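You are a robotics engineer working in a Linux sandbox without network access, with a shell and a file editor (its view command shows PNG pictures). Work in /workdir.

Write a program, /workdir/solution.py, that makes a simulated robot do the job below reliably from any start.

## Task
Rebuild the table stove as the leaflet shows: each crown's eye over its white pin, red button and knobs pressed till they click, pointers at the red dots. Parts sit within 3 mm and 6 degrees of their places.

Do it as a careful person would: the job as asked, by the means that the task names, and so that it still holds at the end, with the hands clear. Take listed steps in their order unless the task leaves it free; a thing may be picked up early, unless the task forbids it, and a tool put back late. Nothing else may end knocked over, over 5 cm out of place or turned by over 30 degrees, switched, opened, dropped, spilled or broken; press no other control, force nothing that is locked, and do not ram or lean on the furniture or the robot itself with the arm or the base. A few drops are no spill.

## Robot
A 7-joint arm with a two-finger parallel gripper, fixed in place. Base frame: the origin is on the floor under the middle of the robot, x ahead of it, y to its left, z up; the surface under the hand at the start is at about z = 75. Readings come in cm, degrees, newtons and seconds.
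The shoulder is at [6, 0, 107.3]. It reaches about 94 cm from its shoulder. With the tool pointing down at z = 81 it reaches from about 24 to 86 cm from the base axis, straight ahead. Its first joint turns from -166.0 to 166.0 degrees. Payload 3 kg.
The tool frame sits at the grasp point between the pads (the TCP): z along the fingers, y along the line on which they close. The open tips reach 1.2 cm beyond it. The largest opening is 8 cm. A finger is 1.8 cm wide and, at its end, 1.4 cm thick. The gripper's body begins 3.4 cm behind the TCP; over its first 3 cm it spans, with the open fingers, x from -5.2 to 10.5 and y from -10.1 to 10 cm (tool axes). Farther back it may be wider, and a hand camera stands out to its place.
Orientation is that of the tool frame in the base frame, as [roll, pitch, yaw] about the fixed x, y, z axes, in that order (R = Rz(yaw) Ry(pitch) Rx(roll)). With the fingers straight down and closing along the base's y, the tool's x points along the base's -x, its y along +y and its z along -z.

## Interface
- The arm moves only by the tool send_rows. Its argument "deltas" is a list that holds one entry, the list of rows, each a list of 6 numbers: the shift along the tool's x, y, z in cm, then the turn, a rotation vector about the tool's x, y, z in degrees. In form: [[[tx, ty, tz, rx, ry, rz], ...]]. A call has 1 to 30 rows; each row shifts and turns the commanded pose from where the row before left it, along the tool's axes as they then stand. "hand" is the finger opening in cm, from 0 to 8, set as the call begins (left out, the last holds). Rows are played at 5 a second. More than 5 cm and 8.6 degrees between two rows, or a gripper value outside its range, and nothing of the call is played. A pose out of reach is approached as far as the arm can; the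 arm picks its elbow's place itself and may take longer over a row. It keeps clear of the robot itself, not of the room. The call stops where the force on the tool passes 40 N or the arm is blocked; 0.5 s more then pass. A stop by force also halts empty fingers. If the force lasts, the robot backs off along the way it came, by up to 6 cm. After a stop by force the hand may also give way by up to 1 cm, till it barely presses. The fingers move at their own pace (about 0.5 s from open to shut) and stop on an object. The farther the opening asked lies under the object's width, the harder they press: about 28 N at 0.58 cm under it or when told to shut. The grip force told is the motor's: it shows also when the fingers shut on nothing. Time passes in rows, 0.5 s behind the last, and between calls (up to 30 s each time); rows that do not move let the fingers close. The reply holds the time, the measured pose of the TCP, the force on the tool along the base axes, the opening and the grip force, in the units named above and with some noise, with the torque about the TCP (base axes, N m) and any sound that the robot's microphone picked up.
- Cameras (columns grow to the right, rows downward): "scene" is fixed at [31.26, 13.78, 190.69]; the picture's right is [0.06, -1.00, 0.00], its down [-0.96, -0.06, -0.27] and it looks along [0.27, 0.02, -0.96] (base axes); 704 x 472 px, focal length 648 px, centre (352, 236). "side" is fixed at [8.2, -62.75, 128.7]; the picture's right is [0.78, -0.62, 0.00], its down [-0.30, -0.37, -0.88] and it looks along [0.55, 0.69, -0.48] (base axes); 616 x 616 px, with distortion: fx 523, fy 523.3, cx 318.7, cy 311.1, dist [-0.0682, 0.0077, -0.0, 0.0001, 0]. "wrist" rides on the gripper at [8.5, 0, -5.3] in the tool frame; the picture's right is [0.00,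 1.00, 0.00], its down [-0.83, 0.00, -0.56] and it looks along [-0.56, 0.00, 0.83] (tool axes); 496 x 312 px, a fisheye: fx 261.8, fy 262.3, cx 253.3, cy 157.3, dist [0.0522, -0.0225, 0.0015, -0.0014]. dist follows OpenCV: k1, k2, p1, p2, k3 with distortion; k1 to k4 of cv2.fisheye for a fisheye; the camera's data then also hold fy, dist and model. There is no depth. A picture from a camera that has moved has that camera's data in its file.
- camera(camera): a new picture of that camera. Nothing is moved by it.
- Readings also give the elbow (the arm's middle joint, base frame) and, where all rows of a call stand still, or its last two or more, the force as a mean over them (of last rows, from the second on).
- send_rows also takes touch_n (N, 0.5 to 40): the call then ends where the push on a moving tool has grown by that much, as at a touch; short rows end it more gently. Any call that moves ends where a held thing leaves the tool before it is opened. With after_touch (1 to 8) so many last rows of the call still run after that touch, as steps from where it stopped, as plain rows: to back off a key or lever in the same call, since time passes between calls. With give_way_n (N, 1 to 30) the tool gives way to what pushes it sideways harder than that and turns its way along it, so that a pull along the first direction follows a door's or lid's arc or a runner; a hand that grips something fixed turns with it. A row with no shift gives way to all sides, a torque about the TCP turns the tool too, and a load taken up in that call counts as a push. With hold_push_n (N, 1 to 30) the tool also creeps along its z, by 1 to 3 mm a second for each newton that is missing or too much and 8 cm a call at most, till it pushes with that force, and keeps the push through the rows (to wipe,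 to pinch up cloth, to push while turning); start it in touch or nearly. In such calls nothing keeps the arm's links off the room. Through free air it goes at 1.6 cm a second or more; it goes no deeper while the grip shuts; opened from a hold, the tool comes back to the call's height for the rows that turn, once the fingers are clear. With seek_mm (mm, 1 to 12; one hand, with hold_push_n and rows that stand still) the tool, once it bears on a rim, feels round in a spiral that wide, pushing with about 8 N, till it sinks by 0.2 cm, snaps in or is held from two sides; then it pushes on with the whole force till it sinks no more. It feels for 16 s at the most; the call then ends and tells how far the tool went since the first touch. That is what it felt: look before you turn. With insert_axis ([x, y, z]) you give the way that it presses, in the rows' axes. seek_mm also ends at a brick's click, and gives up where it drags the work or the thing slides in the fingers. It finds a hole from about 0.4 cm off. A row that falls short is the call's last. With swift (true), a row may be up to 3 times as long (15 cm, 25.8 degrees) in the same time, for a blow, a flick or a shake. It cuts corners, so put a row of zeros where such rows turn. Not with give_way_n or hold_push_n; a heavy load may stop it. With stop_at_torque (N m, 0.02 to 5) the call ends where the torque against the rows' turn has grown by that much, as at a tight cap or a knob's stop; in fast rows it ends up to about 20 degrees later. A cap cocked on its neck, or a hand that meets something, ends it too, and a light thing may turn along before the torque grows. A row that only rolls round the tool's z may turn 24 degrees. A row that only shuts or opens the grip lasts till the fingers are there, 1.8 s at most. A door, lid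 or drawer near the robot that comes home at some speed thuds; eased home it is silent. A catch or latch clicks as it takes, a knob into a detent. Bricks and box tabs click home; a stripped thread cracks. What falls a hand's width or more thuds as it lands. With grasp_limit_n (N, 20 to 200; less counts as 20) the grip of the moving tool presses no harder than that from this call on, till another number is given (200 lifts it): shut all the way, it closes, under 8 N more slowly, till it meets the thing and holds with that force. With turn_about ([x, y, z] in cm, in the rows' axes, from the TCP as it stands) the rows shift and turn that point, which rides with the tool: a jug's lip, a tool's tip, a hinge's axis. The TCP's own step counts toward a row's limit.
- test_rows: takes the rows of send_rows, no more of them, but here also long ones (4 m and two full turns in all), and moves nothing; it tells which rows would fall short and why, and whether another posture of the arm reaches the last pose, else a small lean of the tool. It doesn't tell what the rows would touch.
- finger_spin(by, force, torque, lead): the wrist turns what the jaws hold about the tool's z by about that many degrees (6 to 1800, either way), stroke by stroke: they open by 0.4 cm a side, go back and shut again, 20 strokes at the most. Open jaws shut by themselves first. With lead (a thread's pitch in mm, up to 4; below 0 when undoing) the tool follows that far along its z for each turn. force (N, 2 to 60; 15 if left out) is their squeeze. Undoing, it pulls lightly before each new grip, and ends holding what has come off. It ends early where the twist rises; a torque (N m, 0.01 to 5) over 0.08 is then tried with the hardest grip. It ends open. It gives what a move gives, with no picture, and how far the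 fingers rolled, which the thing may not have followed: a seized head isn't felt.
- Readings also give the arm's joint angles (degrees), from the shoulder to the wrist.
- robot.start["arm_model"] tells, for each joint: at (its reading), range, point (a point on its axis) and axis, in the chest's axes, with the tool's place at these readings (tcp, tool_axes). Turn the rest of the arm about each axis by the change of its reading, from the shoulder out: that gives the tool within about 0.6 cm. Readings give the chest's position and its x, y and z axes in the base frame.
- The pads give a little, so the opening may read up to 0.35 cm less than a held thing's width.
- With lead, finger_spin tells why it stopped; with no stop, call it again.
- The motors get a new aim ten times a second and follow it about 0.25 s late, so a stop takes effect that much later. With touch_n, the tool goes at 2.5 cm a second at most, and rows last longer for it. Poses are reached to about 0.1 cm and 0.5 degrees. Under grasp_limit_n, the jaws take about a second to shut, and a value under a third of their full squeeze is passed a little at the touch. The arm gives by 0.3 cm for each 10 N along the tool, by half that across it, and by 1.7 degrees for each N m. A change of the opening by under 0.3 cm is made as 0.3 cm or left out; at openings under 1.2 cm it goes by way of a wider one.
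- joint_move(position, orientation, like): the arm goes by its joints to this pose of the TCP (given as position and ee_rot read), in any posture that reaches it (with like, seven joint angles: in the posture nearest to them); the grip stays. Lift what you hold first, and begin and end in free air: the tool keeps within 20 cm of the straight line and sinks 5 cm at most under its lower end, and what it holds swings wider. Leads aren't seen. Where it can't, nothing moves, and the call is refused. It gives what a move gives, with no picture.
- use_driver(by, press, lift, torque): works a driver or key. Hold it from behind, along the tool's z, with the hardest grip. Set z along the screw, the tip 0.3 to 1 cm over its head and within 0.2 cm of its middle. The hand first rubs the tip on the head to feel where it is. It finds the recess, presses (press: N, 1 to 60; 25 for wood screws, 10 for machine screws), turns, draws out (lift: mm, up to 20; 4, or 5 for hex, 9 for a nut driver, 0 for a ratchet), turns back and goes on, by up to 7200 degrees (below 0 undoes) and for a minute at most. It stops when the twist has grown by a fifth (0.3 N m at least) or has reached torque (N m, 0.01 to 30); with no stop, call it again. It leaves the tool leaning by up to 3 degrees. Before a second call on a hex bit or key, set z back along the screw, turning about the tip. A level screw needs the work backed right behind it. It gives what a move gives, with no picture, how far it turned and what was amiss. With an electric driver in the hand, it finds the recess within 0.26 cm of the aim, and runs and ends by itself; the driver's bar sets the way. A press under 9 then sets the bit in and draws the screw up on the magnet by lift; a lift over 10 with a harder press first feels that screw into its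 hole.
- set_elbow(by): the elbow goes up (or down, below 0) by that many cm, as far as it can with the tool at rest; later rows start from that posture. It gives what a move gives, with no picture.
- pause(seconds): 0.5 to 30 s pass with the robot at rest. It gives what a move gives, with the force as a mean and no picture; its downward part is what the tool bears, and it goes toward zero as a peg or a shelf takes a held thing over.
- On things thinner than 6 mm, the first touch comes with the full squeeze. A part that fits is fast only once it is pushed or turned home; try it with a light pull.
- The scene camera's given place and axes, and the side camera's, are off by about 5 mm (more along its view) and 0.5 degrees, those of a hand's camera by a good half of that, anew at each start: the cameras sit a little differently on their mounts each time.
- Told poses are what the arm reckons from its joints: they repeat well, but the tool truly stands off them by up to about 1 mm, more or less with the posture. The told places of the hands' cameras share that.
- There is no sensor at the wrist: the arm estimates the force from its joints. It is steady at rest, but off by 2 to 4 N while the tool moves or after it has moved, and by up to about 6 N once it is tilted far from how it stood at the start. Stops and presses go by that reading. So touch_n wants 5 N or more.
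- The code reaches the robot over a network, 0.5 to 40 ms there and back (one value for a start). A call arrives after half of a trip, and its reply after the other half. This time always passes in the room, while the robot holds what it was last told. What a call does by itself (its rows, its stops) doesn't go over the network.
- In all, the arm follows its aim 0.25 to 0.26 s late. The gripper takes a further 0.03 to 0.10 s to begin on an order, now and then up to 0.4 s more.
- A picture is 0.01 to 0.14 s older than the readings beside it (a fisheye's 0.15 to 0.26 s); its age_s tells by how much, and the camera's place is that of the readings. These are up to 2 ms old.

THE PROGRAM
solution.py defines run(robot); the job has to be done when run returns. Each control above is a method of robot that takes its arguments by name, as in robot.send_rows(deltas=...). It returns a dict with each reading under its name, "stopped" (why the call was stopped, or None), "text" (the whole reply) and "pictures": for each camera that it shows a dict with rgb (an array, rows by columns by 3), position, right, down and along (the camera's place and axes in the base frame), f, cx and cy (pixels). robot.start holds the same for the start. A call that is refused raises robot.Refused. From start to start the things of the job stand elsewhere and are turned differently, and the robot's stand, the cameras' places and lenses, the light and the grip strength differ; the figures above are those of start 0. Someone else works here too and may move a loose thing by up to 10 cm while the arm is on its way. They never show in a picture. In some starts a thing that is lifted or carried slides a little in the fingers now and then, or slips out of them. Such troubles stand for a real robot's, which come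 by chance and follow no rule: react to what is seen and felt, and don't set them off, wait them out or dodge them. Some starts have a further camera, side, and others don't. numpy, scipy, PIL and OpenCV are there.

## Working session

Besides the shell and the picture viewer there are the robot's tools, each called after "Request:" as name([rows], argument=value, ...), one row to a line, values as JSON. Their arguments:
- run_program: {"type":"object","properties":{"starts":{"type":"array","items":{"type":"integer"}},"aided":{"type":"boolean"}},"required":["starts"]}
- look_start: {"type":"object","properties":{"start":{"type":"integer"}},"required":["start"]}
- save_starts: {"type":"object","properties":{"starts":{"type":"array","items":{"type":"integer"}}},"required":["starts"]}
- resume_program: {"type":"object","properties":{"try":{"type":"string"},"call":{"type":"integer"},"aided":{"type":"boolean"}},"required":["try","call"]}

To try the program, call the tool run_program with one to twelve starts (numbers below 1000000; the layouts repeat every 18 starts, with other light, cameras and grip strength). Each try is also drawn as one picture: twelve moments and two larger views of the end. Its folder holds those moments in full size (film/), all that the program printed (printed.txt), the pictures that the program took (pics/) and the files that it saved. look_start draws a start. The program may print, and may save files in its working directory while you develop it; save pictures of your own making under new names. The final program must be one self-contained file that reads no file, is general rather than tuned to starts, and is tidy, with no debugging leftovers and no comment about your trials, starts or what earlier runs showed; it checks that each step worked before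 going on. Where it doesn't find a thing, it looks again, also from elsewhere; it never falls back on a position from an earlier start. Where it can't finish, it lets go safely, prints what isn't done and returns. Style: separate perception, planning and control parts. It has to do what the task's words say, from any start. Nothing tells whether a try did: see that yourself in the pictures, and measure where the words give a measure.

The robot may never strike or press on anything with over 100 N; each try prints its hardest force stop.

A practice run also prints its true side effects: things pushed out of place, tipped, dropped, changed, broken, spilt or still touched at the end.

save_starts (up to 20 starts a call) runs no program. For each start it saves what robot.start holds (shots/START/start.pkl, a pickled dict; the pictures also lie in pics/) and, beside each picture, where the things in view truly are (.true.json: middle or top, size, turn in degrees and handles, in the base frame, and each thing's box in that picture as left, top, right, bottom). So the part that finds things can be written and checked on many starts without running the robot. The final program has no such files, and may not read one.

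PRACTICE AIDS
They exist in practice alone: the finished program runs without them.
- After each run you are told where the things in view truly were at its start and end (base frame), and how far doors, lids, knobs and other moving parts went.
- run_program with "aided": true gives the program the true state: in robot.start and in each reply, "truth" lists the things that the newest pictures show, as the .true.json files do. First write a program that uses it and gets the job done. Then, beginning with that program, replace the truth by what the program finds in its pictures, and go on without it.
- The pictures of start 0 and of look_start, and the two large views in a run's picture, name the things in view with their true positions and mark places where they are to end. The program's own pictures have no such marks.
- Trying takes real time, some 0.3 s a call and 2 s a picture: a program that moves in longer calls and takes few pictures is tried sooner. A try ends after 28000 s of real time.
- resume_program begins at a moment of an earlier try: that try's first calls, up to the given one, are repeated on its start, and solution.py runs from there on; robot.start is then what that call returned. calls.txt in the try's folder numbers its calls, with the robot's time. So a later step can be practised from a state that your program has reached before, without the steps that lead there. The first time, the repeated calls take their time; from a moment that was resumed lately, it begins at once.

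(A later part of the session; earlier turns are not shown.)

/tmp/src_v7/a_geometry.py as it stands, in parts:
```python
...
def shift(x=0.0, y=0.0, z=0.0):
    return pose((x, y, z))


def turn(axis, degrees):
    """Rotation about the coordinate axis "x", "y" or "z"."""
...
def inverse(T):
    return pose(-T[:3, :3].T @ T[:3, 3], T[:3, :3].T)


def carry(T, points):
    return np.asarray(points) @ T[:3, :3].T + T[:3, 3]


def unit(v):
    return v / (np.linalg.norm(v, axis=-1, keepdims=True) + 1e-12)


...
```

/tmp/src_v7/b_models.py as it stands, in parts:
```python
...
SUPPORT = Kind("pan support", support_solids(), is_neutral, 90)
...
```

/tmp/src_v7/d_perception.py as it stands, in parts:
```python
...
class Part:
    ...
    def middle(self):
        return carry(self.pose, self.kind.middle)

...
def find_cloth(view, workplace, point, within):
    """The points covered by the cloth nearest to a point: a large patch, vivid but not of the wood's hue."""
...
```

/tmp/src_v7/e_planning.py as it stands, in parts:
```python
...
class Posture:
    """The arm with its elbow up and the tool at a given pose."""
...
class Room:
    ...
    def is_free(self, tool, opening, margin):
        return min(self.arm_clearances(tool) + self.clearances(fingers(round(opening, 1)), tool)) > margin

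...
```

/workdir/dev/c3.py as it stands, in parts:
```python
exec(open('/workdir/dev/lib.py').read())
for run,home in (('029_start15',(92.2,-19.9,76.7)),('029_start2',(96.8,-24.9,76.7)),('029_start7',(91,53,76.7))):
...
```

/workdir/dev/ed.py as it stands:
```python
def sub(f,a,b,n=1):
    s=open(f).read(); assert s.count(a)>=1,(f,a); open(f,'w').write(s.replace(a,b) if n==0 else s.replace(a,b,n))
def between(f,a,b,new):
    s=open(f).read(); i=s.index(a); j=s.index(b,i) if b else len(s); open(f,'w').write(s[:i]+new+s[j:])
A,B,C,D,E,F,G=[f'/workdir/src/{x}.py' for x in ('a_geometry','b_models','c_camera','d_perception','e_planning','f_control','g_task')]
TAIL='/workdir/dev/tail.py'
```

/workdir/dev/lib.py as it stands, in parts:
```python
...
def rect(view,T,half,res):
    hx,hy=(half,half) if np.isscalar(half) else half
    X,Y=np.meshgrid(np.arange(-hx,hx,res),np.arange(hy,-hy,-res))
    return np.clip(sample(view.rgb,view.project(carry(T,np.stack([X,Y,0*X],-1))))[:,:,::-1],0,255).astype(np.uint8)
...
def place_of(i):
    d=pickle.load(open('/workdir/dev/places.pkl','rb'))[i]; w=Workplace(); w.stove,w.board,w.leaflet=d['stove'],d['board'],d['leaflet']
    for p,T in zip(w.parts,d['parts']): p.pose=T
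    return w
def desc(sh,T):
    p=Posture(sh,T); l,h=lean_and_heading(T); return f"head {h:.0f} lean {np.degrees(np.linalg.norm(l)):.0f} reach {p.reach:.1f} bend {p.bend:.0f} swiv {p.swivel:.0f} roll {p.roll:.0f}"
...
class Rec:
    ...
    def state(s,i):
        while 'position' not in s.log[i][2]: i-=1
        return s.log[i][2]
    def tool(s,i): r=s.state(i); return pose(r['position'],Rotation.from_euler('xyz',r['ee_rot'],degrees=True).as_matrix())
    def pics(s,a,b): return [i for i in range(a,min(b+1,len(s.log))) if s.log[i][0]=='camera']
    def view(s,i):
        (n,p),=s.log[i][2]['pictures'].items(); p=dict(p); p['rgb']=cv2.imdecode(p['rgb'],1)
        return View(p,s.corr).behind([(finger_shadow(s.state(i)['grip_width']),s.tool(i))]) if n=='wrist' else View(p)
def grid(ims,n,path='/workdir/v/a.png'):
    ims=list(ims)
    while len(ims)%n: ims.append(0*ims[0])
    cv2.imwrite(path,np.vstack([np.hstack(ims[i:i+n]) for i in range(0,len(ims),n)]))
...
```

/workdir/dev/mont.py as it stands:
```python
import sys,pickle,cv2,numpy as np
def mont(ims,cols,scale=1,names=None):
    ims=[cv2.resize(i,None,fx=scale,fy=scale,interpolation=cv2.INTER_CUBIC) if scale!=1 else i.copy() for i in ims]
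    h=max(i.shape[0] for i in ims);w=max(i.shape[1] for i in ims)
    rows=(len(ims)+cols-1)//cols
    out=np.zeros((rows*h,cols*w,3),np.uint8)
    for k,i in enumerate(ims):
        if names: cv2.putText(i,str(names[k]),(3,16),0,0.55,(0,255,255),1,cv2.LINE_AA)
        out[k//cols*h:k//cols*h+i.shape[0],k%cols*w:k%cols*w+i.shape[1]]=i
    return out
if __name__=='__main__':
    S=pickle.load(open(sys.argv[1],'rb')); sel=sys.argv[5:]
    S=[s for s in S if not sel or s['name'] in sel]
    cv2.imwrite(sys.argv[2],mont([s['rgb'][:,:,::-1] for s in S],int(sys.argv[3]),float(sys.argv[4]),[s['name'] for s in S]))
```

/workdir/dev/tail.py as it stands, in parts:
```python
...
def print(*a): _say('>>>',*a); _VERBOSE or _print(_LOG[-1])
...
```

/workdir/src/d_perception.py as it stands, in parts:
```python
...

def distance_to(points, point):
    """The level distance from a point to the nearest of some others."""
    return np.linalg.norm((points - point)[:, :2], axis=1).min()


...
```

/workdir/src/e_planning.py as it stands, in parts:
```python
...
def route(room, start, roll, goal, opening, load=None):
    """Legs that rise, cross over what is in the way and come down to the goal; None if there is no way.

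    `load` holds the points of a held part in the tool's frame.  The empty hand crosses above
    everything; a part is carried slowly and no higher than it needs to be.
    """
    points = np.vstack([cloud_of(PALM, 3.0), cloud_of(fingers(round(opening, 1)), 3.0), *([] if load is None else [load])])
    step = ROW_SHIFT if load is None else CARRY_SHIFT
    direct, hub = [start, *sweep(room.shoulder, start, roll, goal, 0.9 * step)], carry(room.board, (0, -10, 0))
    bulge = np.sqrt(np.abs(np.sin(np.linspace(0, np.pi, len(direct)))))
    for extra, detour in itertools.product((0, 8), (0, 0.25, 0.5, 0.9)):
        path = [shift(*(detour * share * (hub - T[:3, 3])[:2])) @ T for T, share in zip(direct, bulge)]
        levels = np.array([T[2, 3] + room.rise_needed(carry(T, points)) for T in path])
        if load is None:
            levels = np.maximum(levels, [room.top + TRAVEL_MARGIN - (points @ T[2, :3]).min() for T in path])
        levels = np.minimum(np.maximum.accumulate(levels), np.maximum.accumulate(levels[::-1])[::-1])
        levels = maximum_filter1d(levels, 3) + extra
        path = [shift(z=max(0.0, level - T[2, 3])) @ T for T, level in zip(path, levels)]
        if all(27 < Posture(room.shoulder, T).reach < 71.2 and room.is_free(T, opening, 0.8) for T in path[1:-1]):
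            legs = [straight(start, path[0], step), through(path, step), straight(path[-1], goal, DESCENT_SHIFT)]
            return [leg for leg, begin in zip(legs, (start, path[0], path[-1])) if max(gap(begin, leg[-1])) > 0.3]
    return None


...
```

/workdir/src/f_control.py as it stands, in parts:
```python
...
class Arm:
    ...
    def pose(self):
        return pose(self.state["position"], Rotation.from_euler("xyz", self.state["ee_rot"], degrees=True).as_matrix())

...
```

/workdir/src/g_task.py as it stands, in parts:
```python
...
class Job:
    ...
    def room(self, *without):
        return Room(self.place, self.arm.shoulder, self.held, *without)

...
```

```bash
cd /workdir && cat > dev/q7.py <<'P'
exec(open('/workdir/dev/lib.py').read())
ims=[]
for spec in sys.argv[1:]:
    run,i,x,y=spec.split(':'); r=Rec(run); v=r.view(int(i))
    T=shift(float(x),float(y),77.0)@turn('z',-90)
    im=rect(v,T,(16,16),0.08); im=(255*(im/255.)**0.75).astype(np.uint8); cv2.putText(im,run+':'+i,(5,20),0,0.6,(0,255,0),2); ims.append(im)
grid(ims,4)
P
grep "examine.*support\|look_at_cloth" runs/04[0-5]*/log.txt | cut -c1-150
python dev/q7.py 046_start2:4:90:-24 046_start2:7:90:-24 046_start2:78:40:-30 046_start2:81:40:-30 047_start15:4:84:-22 047_start15:7:84:-22 047_start15:116:35:-26 047_start15:119:35:-26 047_start15:154:52:-31 047_start15:157:52:-31 047_start15:188:38:-28 047_start15:191:38:-28
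```

```text
runs/040_start7/log.txt:#8 t402 examine left pan support at [79.7 51.1 77.1] -> True (79.40 50.46 75.73 yaw 57.8 lean 7.1)
runs/040_start7/log.txt:#14 t409 look_at_cloth [91.1 52.9 76.7] area 346 home None
runs/040_start7/log.txt:#41 t453 examine left pan support at [27.4 45.1 77. ] -> True (27.44 45.11 74.16 yaw -0.3 lean 13.5)
runs/040_start7/log.txt:#47 t464 look_at_cloth [36.6 53.1 76.7] area 358 home [91.1 52.9 76.7]
runs/041_start15/log.txt:#7 t396 examine right pan support at [ 78.2 -22.6  77.2] -> True (77.82 -22.38 75.77 yaw 22.5 lean 6.9)
runs/041_start15/log.txt:#13 t404 look_at_cloth [ 92.2 -19.9  76.7] area 242 home None
runs/041_start15/log.txt:#98 t533 examine right pan support at [53.  -8.6 78.2] -> True (53.34 -8.82 75.78 yaw 2.5 lean 7.2)
runs/041_start15/log.txt:#104 t542 look_at_cloth [ 60.2 -20.4  76.7] area 341 home [ 92.2 -19.9  76.7]
runs/041_start15/log.txt:#129 t594 examine right pan support at [53.1 -8.8 77.8] -> False (53.34 -8.82 75.78 yaw 2.5 lean 7.2)
runs/041_start15/log.txt:#136 t607 examine right pan support at [81.3 -7.7 77.8] -> False (81.53 -7.70 75.78 yaw 2.5 lean 7.2)
runs/041_start15/log.txt:#144 t635 examine right pan support at [ 68.5 -18.5  78. ] -> True (68.55 -18.26 75.73 yaw -7.9 lean 6.9)
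runs/041_start15/log.txt:#150 t643 look_at_cloth [ 84.  -25.6  76.7] area 331 home [ 92.2 -19.9  76.7]
runs/041_start15/log.txt:#178 t681 examine right pan support at [53.1 -8.6 78.2] -> True (53.14 -8.49 75.75 yaw -0.4 lean 7.1)
runs/041_start15/log.txt:#184 t690 look_at_cloth [ 68.9 -15.2  76.7] area 438 home [ 92.2 -19.9  76.7]
runs/041_start15/log.txt:#211 t746 examine right pan support at [52.9 -8.5 77.8] -> False (53.14 -8.49 75.75 yaw -0.4 lean 7.1)
runs/041_start15/log.txt:#218 t758 examine right pan support at [ 77.4 -12.9  77.8] -> False (77.67 -12.92 75.75 yaw -0.4 lean 7.1)
runs/041_start15/log.txt:#232 t800 examine right pan support at [ 78.8 -19.4  77.9] -> True (78.73 -19.21 75.77 yaw 8.4 lean 7.0)
runs/041_start15/log.txt:#238 t808 look_at_cloth [ 90.1 -19.6  76.7] area 275 home [ 92.2 -19.9  76.7]
runs/041_start15/log.txt:#266 t851 examine right pan support at [55.6 -8.9 78.2] -> True (55.84 -9.06 75.75 yaw 3.9 lean 7.2)
runs/041_start15/log.txt:#272 t860 look_at_cloth [ 64.9 -20.6  76.7] area 439 home [ 92.2 -19.9  76.7]
runs/041_start15/log.txt:#301 t916 examine right pan support at [55.6 -9.1 77.8] -> False (55.84 -9.06 75.75 yaw 3.9 lean 7.2)
runs/041_start15/log.txt:#308 t929 examine right pan support at [77.1 -7.4 77.8] -> False (77.37 -7.40 75.75 yaw 3.9 lean 7.2)
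runs/041_start15/log.txt:#316 t960 examine right pan support at [ 57.8 -16.2  78.2] -> True (58.05 -16.16 75.75 yaw 3.2 lean 6.8)
runs/041_start15/log.txt:#319 t964 look_at_cloth [ 89.2 -21.9  76.7] area 210 home [ 92.2 -19.9  76.7]
runs/041_start15/log.txt:#325 t972 examine right pan support at [ 57.8 -16.2  77.8] -> True (58.08 -16.16 75.74 yaw 3.1 lean 6.9)
runs/041_start15/log.txt:#355 t1030 look_at_cloth [ 89.8 -21.5  76.7] area 220 home [ 92.2 -19.9  76.7]
runs/041_start15/log.txt:#361 t1037 examine right pan support at [ 61.5 -14.9  78.2] -> True (61.21 -14.70 76.32 yaw -3.0 lean 0.2)
runs/041_start15/log.txt:#389 t1088 look_at_cloth [ 89.8 -21.6  76.7] area 220 home [ 92.2 -19.9  76.7]
runs/041_start15/log.txt:#395 t1095 examine right pan support at [ 61.5 -14.7  78.2] -> True (61.69 -14.88 76.31 yaw 1.7 lean 0.2)
runs/041_start15/log.txt:#423 t1147 look_at_cloth [ 90.2 -21.5  76.7] area 222 home [ 92.2 -19.9  76.7]
runs/041_start15/log.txt:#429 t1154 examine right pan support at [ 61.3 -14.8  78.2] -> True (61.37 -14.74 76.31 yaw 0.0 lean 0.2)
runs/042_start2/log.txt:#7 t602 examine right pan support at [ 84.  -24.7  77. ] -> True (83.71 -24.12 75.71 yaw 14.4 lean 7.1)
runs/042_start2/log.txt:#13 t609 look_at_cloth [ 96.8 -24.9  76.7] area 237 home None
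runs/042_start2/log.txt:#96 t730 examine right pan support at [ 57.9 -13.5  78.2] -> True (58.13 -13.68 75.67 yaw 2.6 lean 6.8)
runs/042_start2/log.txt:#102 t738 look_at_cloth [ 58.9 -26.   76.7] area 274 home [ 96.8 -24.9  76.7]
runs/042_start2/log.txt:#125 t784 examine right pan support at [ 57.9 -13.7  77.7] -> False (58.13 -13.68 75.67 yaw 2.6 lean 6.8)
runs/042_start2/log.txt:#132 t796 examine right pan support at [ 86.1 -13.8  77.7] -> False (86.32 -13.77 75.67 yaw 2.6 lean 6.8)
runs/042_start2/log.txt:#140 t825 examine right pan support at [ 87.3 -32.6  77. ] -> True (87.33 -32.53 75.05 yaw 39.4 lean 0.3)
runs/042_start2/log.txt:#146 t832 look_at_cloth [ 94.1 -25.1  76.7] area 141 home [ 96.8 -24.9  76.7]
runs/042_start2/log.txt:#176 t884 examine right pan support at [ 57.8 -13.4  78.2] -> True (57.21 -13.07 76.07 yaw 84.7 lean 7.4)
runs/042_start2/log.txt:#179 t888 look_at_cloth [ 54.2 -16.2  76.7] area 204 home [ 96.8 -24.9  76.7]
runs/042_start2/log.txt:#202 t930 examine right pan support at [ 57.  -12.9  78.1] -> False (57.21 -13.07 76.07 yaw 84.7 lean 7.4)
runs/042_start2/log.txt:#217 t975 examine right pan support at [ 63.9 -24.   78.3] -> True (64.20 -24.01 75.73 yaw 58.4 lean 7.0)
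runs/042_start2/log.txt:#220 t980 look_at_cloth [ 66.9 -21.9  76.7] area 172 home [ 96.8 -24.9  76.7]
runs/042_start2/log.txt:#248 t1025 examine right pan support at [ 61.2 -13.5  78.2] -> True (60.64 -14.06 75.86 yaw -2.0 lean 6.4)
runs/042_start2/log.txt:#254 t1032 look_at_cloth [ 57.4 -20.3  76.7] area 187 home [ 96.8 -24.9  76.7]
runs/042_start2/log.txt:#277 t1077 examine right pan support at [ 60.4 -14.   77.9] -> False (60.64 -14.06 75.86 yaw -2.0 lean 6.4)
runs/042_start2/log.txt:#284 t1089 examine right pan support at [ 90.9 -17.4  77.9] -> False (91.15 -17.45 75.86 yaw -2.0 lean 6.4)
runs/042_start2/log.txt:#292 t1118 examine right pan support at [ 88.2 -30.3  77.2] -> True (88.14 -29.82 75.66 yaw 70.7 lean 6.0)
runs/042_start2/log.txt:#298 t1125 look_at_cloth [ 93.4 -25.3  76.7] area 187 home [ 96.8 -24.9  76.7]
runs/042_start2/log.txt:#325 t1167 examine right pan support at [ 61.1 -13.6  78.2] -> True (61.05 -13.54 75.77 yaw 3.1 lean 6.9)
runs/042_start2/log.txt:#331 t1175 look_at_cloth [67.4 -8.6 76.7] area 223 home [ 96.8 -24.9  76.7]
runs/042_start2/log.txt:#348 t1200 examine right pan support at [ 60.8 -13.6  77.8] -> True (61.08 -13.54 75.73 yaw 3.1 lean 6.7)
runs/042_start2/log.txt:#354 t1208 look_at_cloth [67.3 -8.7 76.7] area 231 home [ 96.8 -24.9  76.7]
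runs/043_start15/log.txt:#7 t396 examine right pan support at [ 78.2 -22.6  77.2] -> True (77.81 -22.37 75.76 yaw 22.5 lean 6.9)
runs/043_start15/log.txt:#13 t403 look_at_cloth [ 92.2 -19.9  76.7] area 244 home None
runs/043_start15/log.txt:#60 t469 examine right pan support at [ 77.9 -22.6  77.8] -> True (77.83 -22.38 75.76 yaw 22.6 lean 7.0)
runs/043_start15/log.txt:#66 t476 look_at_cloth [ 92.2 -19.9  76.7] area 245 home [ 92.2 -19.9  76.7]
runs/043_start15/log.txt:#73 t483 examine right pan support at [ 77.9 -22.6  77.8] -> True (77.82 -22.38 75.78 yaw 22.6 lean 7.0)
runs/043_start15/log.txt:#79 t491 look_at_cloth [ 92.2 -19.7  76.7] area 249 home [ 92.2 -19.9  76.7]
runs/043_start15/log.txt:#86 t498 examine right pan support at [ 77.9 -22.6  77.8] -> True (77.81 -22.39 75.78 yaw 22.6 lean 6.9)
runs/043_start15/log.txt:#92 t506 look_at_cloth [ 92.2 -19.9  76.7] area 245 home [ 92.2 -19.9  76.7]
runs/043_start15/log.txt:#99 t513 examine right pan support at [ 77.9 -22.6  77.8] -> True (77.79 -22.37 75.78 yaw 22.5 lean 7.0)
runs/043_start15/log.txt:#105 t521 look_at_cloth [ 92.2 -19.7  76.7] area 248 home [ 92.2 -19.9  76.7]
runs/043_start15/log.txt:#112 t528 examine right pan support at [ 77.9 -22.6  77.8] -> True (77.82 -22.38 75.78 yaw 22.6 lean 6.9)
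runs/043_start15/log.txt:#118 t536 look_at_cloth [ 92.2 -19.9  76.7] area 244 home [ 92.2 -19.9  76.7]
runs/043_start15/log.txt:#125 t543 examine right pan support at [ 77.9 -22.6  77.8] -> True (77.81 -22.37 75.75 yaw 22.5 lean 6.9)
runs/043_start15/log.txt:#131 t551 look_at_cloth [ 92.2 -19.7  76.7] area 249 home [ 92.2 -19.9  76.7]
runs/043_start15/log.txt:#138 t558 examine right pan support at [ 77.9 -22.6  77.8] -> True (77.82 -22.37 75.80 yaw 22.6 lean 7.0)
runs/043_start15/log.txt:#144 t566 look_at_cloth [ 92.2 -19.9  76.7] area 243 home [ 92.2 -19.9  76.7]
runs/043_start15/log.txt:#151 t573 examine right pan support at [ 77.9 -22.6  77.8] -> True (77.81 -22.36 75.78 yaw 22.6 lean 7.0)
runs/043_start15/log.txt:#157 t581 look_at_cloth [ 92.2 -19.7  76.7] area 249 home [ 92.2 -19.9  76.7]
runs/044_start2/log.txt:#7 t601 examine right pan support at [ 84.  -24.7  77. ] -> True (83.73 -24.15 75.71 yaw 14.4 lean 7.0)
runs/044_start2/log.txt:#13 t609 look_at_cloth [ 96.9 -25.   76.7] area 237 home None
runs/044_start2/log.txt:#27 t629 examine right pan support at [ 83.8 -24.4  77.7] -> True (83.74 -24.12 75.68 yaw 14.5 lean 7.1)
runs/044_start2/log.txt:#33 t636 look_at_cloth [ 96.8 -25.   76.7] area 237 home [ 96.9 -25.   76.7]
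runs/044_start2/log.txt:#40 t642 examine right pan support at [ 83.8 -24.4  77.7] -> True (83.75 -24.15 75.67 yaw 14.4 lean 7.1)
runs/044_start2/log.txt:#46 t649 look_at_cloth [ 97.2 -24.1  76.7] area 225 home [ 96.9 -25.   76.7]
runs/044_start2/log.txt:#53 t656 examine right pan support at [ 83.8 -24.4  77.7] -> True (83.72 -24.11 75.69 yaw 14.5 lean 7.1)
runs/044_start2/log.txt:#59 t665 look_at_cloth [ 96.8 -25.   76.7] area 238 home [ 96.9 -25.   76.7]
runs/044_start2/log.txt:#66 t671 examine right pan support at [ 83.8 -24.3  77.7] -> True (83.73 -24.12 75.70 yaw 14.4 lean 7.2)
runs/044_start2/log.txt:#72 t679 look_at_cloth [ 97.2 -24.1  76.7] area 224 home [ 96.9 -25.   76.7]
runs/044_start2/log.txt:#79 t685 examine right pan support at [ 83.8 -24.4  77.7] -> True (83.72 -24.13 75.69 yaw 14.4 lean 7.1)
runs/044_start2/log.txt:#85 t692 look_at_cloth [ 96.8 -25.   76.7] area 239 home [ 96.9 -25.   76.7]
runs/044_start2/log.txt:#92 t699 examine right pan support at [ 83.8 -24.4  77.7] -> True (83.71 -24.11 75.74 yaw 14.4 lean 7.2)
runs/044_start2/log.txt:#98 t706 look_at_cloth [ 97.2 -24.1  76.7] area 224 home [ 96.9 -25.   76.7]
runs/044_start2/log.txt:#105 t713 examine right pan support at [ 83.8 -24.4  77.7] -> True (83.72 -24.12 75.69 yaw 14.5 lean 7.1)
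runs/044_start2/log.txt:#111 t720 look_at_cloth [ 96.8 -24.9  76.7] area 238 home [ 96.9 -25.   76.7]
runs/044_start2/log.txt:#118 t727 examine right pan support at [ 83.8 -24.4  77.7] -> True (83.73 -24.14 75.68 yaw 14.5 lean 7.1)
runs/044_start2/log.txt:#124 t734 look_at_cloth [ 97.2 -24.   76.7] area 225 home [ 96.9 -25.   76.7]
runs/045_start15/log.txt:#7 t396 examine right pan support at [ 78.2 -22.6  77.2] -> True (77.82 -22.38 75.76 yaw 22.5 lean 6.9)
runs/045_start15/log.txt:#13 t404 look_at_cloth [ 92.2 -19.9  76.7] area 244 home None
runs/045_start15/log.txt:#77 t503 examine right pan support at [ 40.1 -25.1  77.2] -> True (40.14 -25.15 75.14 yaw 90.3 lean 0.6)
runs/045_start15/log.txt:#83 t516 look_at_cloth [ 56.6 -24.5  76.7] area 358 home [ 92.2 -19.9  76.7]
runs/045_start15/log.txt:#110 t554 examine right pan support at [ 26.9 -26.1  76. ] -> True (27.34 -26.08 74.07 yaw 0.5 lean 12.7)
runs/045_start15/log.txt:#116 t568 look_at_cloth [ 40.5 -25.7  76.7] area 329 home [ 92.2 -19.9  76.7]
runs/045_start15/log.txt:#133 t596 examine right pan support at [ 26.9 -26.1  76. ] -> True (27.35 -26.09 74.07 yaw 0.5 lean 12.7)
runs/045_start15/log.txt:#139 t611 look_at_cloth [ 40.5 -25.7  76.7] area 328 home [ 92.2 -19.9  76.7]
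runs/045_start15/log.txt:#156 t642 examine right pan support at [ 26.9 -26.1  76. ] -> True (27.34 -26.16 74.14 yaw 0.4 lean 12.8)
runs/045_start15/log.txt:#162 t657 look_at_cloth [ 40.5 -25.7  76.7] area 328 home [ 92.2 -19.9  76.7]
runs/045_start15/log.txt:#180 t688 examine right pan support at [ 26.9 -26.1  76.1] -> True (27.36 -26.08 74.08 yaw 0.6 lean 12.7)
runs/045_start15/log.txt:#186 t701 look_at_cloth [ 40.5 -25.5  76.7] area 328 home [ 92.2 -19.9  76.7]
runs/045_start15/log.txt:#203 t732 examine right pan support at [ 26.9 -26.1  76.1] -> True (27.34 -26.13 74.13 yaw 0.5 lean 12.7)
runs/045_start15/log.txt:#209 t746 look_at_cloth [ 40.4 -25.5  76.7] area 331 home [ 92.2 -19.9  76.7]
runs/045_start15/log.txt:#227 t775 examine right pan support at [ 26.9 -26.1  76.1] -> True (27.34 -26.08 74.07 yaw 0.5 lean 12.7)
runs/045_start15/log.txt:#233 t790 look_at_cloth [ 40.4 -25.5  76.7] area 331 home [ 92.2 -19.9  76.7]
runs/045_start15/log.txt:#250 t818 examine right pan support at [ 26.9 -26.1  76. ] -> True (27.35 -26.08 74.09 yaw 0.6 lean 12.7)
runs/045_start15/log.txt:#256 t830 look_at_cloth [ 40.4 -25.4  76.7] area 330 home [ 92.2 -19.9  76.7]
```

View /workdir/v/a.png

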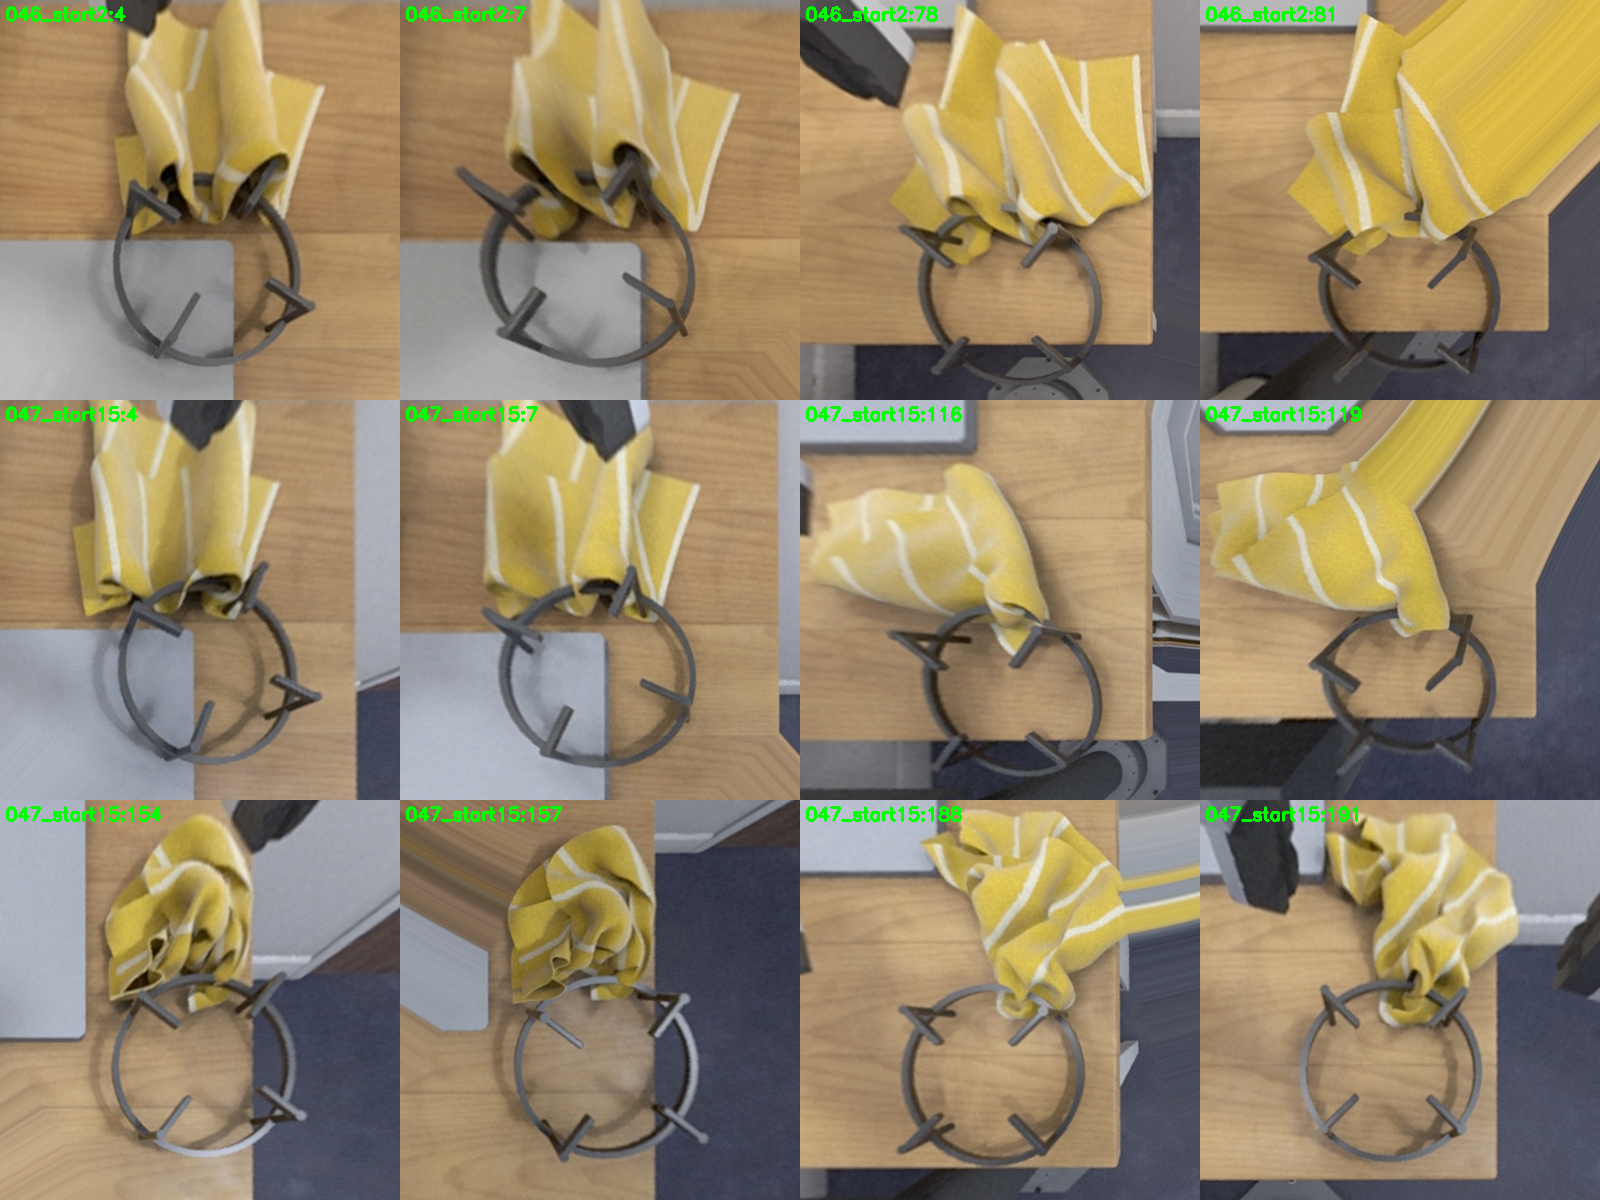

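```bash
cd /workdir && python - <<'P'
exec(open('dev/lib.py').read())
r=Rec('047_start15')
for i in r.pics(0,150):
    t=r.log[i][2].get('truth',[])
    print(i,r.state(i)['clock'],[(x['name'][:9],x['centre'][:2]) for x in t if 'knob' in x['name'] and x['centre'][1]<20 or 'button' in x['name']])
for i in range(95,104):
    n,k,o=r.log[i]
    if n!='camera': print(i,len(k['deltas'][0]),o['position'],desc(np.array([6,0,107.3]),r.tool(i)),o['joint angles'][6])
P
```

```text
1 387.6 [('black sto', [61.5, -9.2]), ('red spark', [53.5, -4.9])]
4 391.9 [('black sto', [61.5, -9.2]), ('red spark', [53.5, -4.9])]
7 396.0 [('black sto', [61.5, -9.2]), ('red spark', [53.5, -4.9])]
10 400.9 [('black sto', [61.5, -9.2]), ('red spark', [53.5, -4.9])]
13 403.9 [('black sto', [61.5, -9.2]), ('red spark', [53.5, -4.9])]
16 409.9 [('black sto', [61.5, -9.2]), ('red spark', [53.5, -4.9])]
20 414.7 [('black sto', [61.5, -9.2]), ('red spark', [53.5, -4.9])]
25 421.2 [('black sto', [61.5, -9.2]), ('red spark', [53.5, -4.9])]
30 426.9 [('black sto', [61.5, -9.2]), ('red spark', [53.5, -4.9])]
36 434.7 [('black sto', [61.5, -9.2]), ('red spark', [53.5, -4.9])]
53 459.4 [('black sto', [60.3, -2.8]), ('red spark', [53.5, -4.9])]
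60 468.3 [('black sto', [60.3, -2.8]), ('red spark', [53.5, -4.9])]
69 493.5 [('black sto', [60.1, -2.9]), ('red spark', [53.5, -4.9])]
74 498.6 [('black sto', [60.1, -2.9]), ('red spark', [53.5, -4.9])]
77 502.6 [('black sto', [60.1, -2.9]), ('red spark', [53.5, -4.9])]
80 509.6 [('black sto', [60.1, -2.9]), ('red spark', [53.5, -4.9])]
83 515.4 [('black sto', [60.1, -2.9]), ('red spark', [53.5, -4.9])]
88 523.0 [('black sto', [60.1, -2.9]), ('red spark', [53.5, -4.9])]
95 531.9 [('black sto', [60.1, -2.9]), ('red spark', [53.5, -4.9])]
104 552.0 [('black sto', [62.9, -0.6]), ('red spark', [58.8, 1.0])]
107 555.0 [('black sto', [62.9, -0.6]), ('red spark', [58.8, 1.0])]
109 556.4 [('black sto', [62.9, -0.6]), ('red spark', [58.8, 1.0])]
111 557.8 [('black sto', [62.9, -0.6]), ('red spark', [58.8, 1.0])]
113 559.1 [('black sto', [62.9, -0.6]), ('red spark', [58.8, 1.0])]
116 564.4 [('black sto', [62.9, -0.6]), ('red spark', [58.8, 1.0])]
119 568.8 [('black sto', [62.9, -0.6]), ('red spark', [58.8, 1.0])]
122 576.1 [('black sto', [62.9, -0.6]), ('red spark', [58.8, 1.0])]
125 579.4 [('black sto', [62.9, -0.6]), ('red spark', [58.8, 1.0])]
139 630.8 [('black sto', [62.9, -0.6]), ('red spark', [58.8, 1.0])]
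144 638.5 [('black sto', [62.9, -0.6]), ('red spark', [58.8, 1.0])]
149 646.0 [('black sto', [62.9, -0.6]), ('red spark', [58.8, 1.0])]
96 3 [35.6, -20.73, 89.81] head -42 lean 36 reach 41.2 bend 72 swiv 3 roll 4 6.4
97 30 [35.4, -5.35, 89.06] head -43 lean 13 reach 23.8 bend 37 swiv 13 roll 13 -0.2
98 9 [22.17, -21.67, 86.44] head -44 lean 12 reach 22.2 bend 35 swiv 7 roll -20 -26.6
99 5 [22.15, -21.62, 80.43] head -44 lean 12 reach 22.8 bend 20 swiv 14 roll -26 -26.9
100 3 [22.15, -21.62, 80.44] head -44 lean 12 reach 22.8 bend 20 swiv 14 roll -26 -26.8
101 16 [22.07, -21.67, 78.14] head -44 lean 12 reach 23.7 bend 15 swiv 19 roll -32 -27.2
102 4 [22.07, -21.67, 78.14] head -44 lean 12 reach 23.7 bend 15 swiv 19 roll -32 -27.1
103 5 [21.54, -22.13, 83.56] head -44 lean 12 reach 22.3 bend 28 swiv 9 roll -23 -27.2
```

```bash
cd /workdir && python - <<'P'
exec(open('dev/ed.py').read())
sub(E,'''        if all(27 < Posture(room.shoulder, T).reach < 71.2 and room.is_free(T, opening, 0.8) for T in path[1:-1]):
''','''        reaches = np.array([Posture(room.shoulder, T).reach for T in path])
        in_reach = (reaches > min(27, reaches[0] - 1, reaches[-1] - 1)) & (reaches < 71.2)
        if in_reach[1:-1].all() and all(room.is_free(T, opening, 0.8) for T in path[1:-1]):
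''')
sub(D,'''def distance_to(points, point):''','''def find_snag(support, cloth):
    """The point of a support's ring at which a cloth comes nearest to its middle."""
    offsets = (cloth - support) * [1, 1, 0]
    nearest = offsets[np.argsort(np.linalg.norm(offsets, axis=1))[:40]]
    return support + SUPPORT.radius * unit(nearest.mean(0))


def distance_to(points, point):''')
P
cat > dev/c4.py <<'P'
exec(open('/workdir/dev/lib.py').read())
ims=[]
for run,i,lay,s in (('046_start2',13,2,(83.72,-24.14)),('046_start2',53,2,(45.18,-29.21)),('046_start2',87,2,(32.0,-30.63)),('047_start15',13,15,(77.9,-22.5)),('047_start15',83,15,(40.4,-25)),('047_start15',125,15,(27.5,-26.2)),('047_start15',163,15,(46.5,-31.2)),('047_start15',197,15,(32.3,-27.4)),('040_start7',14,7,(79.5,50.6)),('040_start7',47,7,(27,45.1)),('045_start15',116,15,(26.9,-26.1)),('045_start15',83,15,(40.1,-25.1))):
    r=Rec(run); v=r.view(i); w=place_of(lay)
    for p in w.parts: p.pose=None
    s=np.r_[s,77.]; c=find_cloth(v,w,s,35); g=find_snag(s,c)
    T=pose(s+[6,0,0])@turn('z',-90); im=rect(v,T,(16,16),0.08).copy()
    def px(p): q=carry(inverse(T),p); return int((q[0]+16)/0.08),int((16-q[1])/0.08)
    for p in c[::2]: cv2.circle(im,px(p),1,(255,0,0),-1)
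    cv2.circle(im,px(g),6,(0,0,255),-1); ims.append(im)
grid(ims,4)
P
python dev/c4.py
```

```text
(no output)
```

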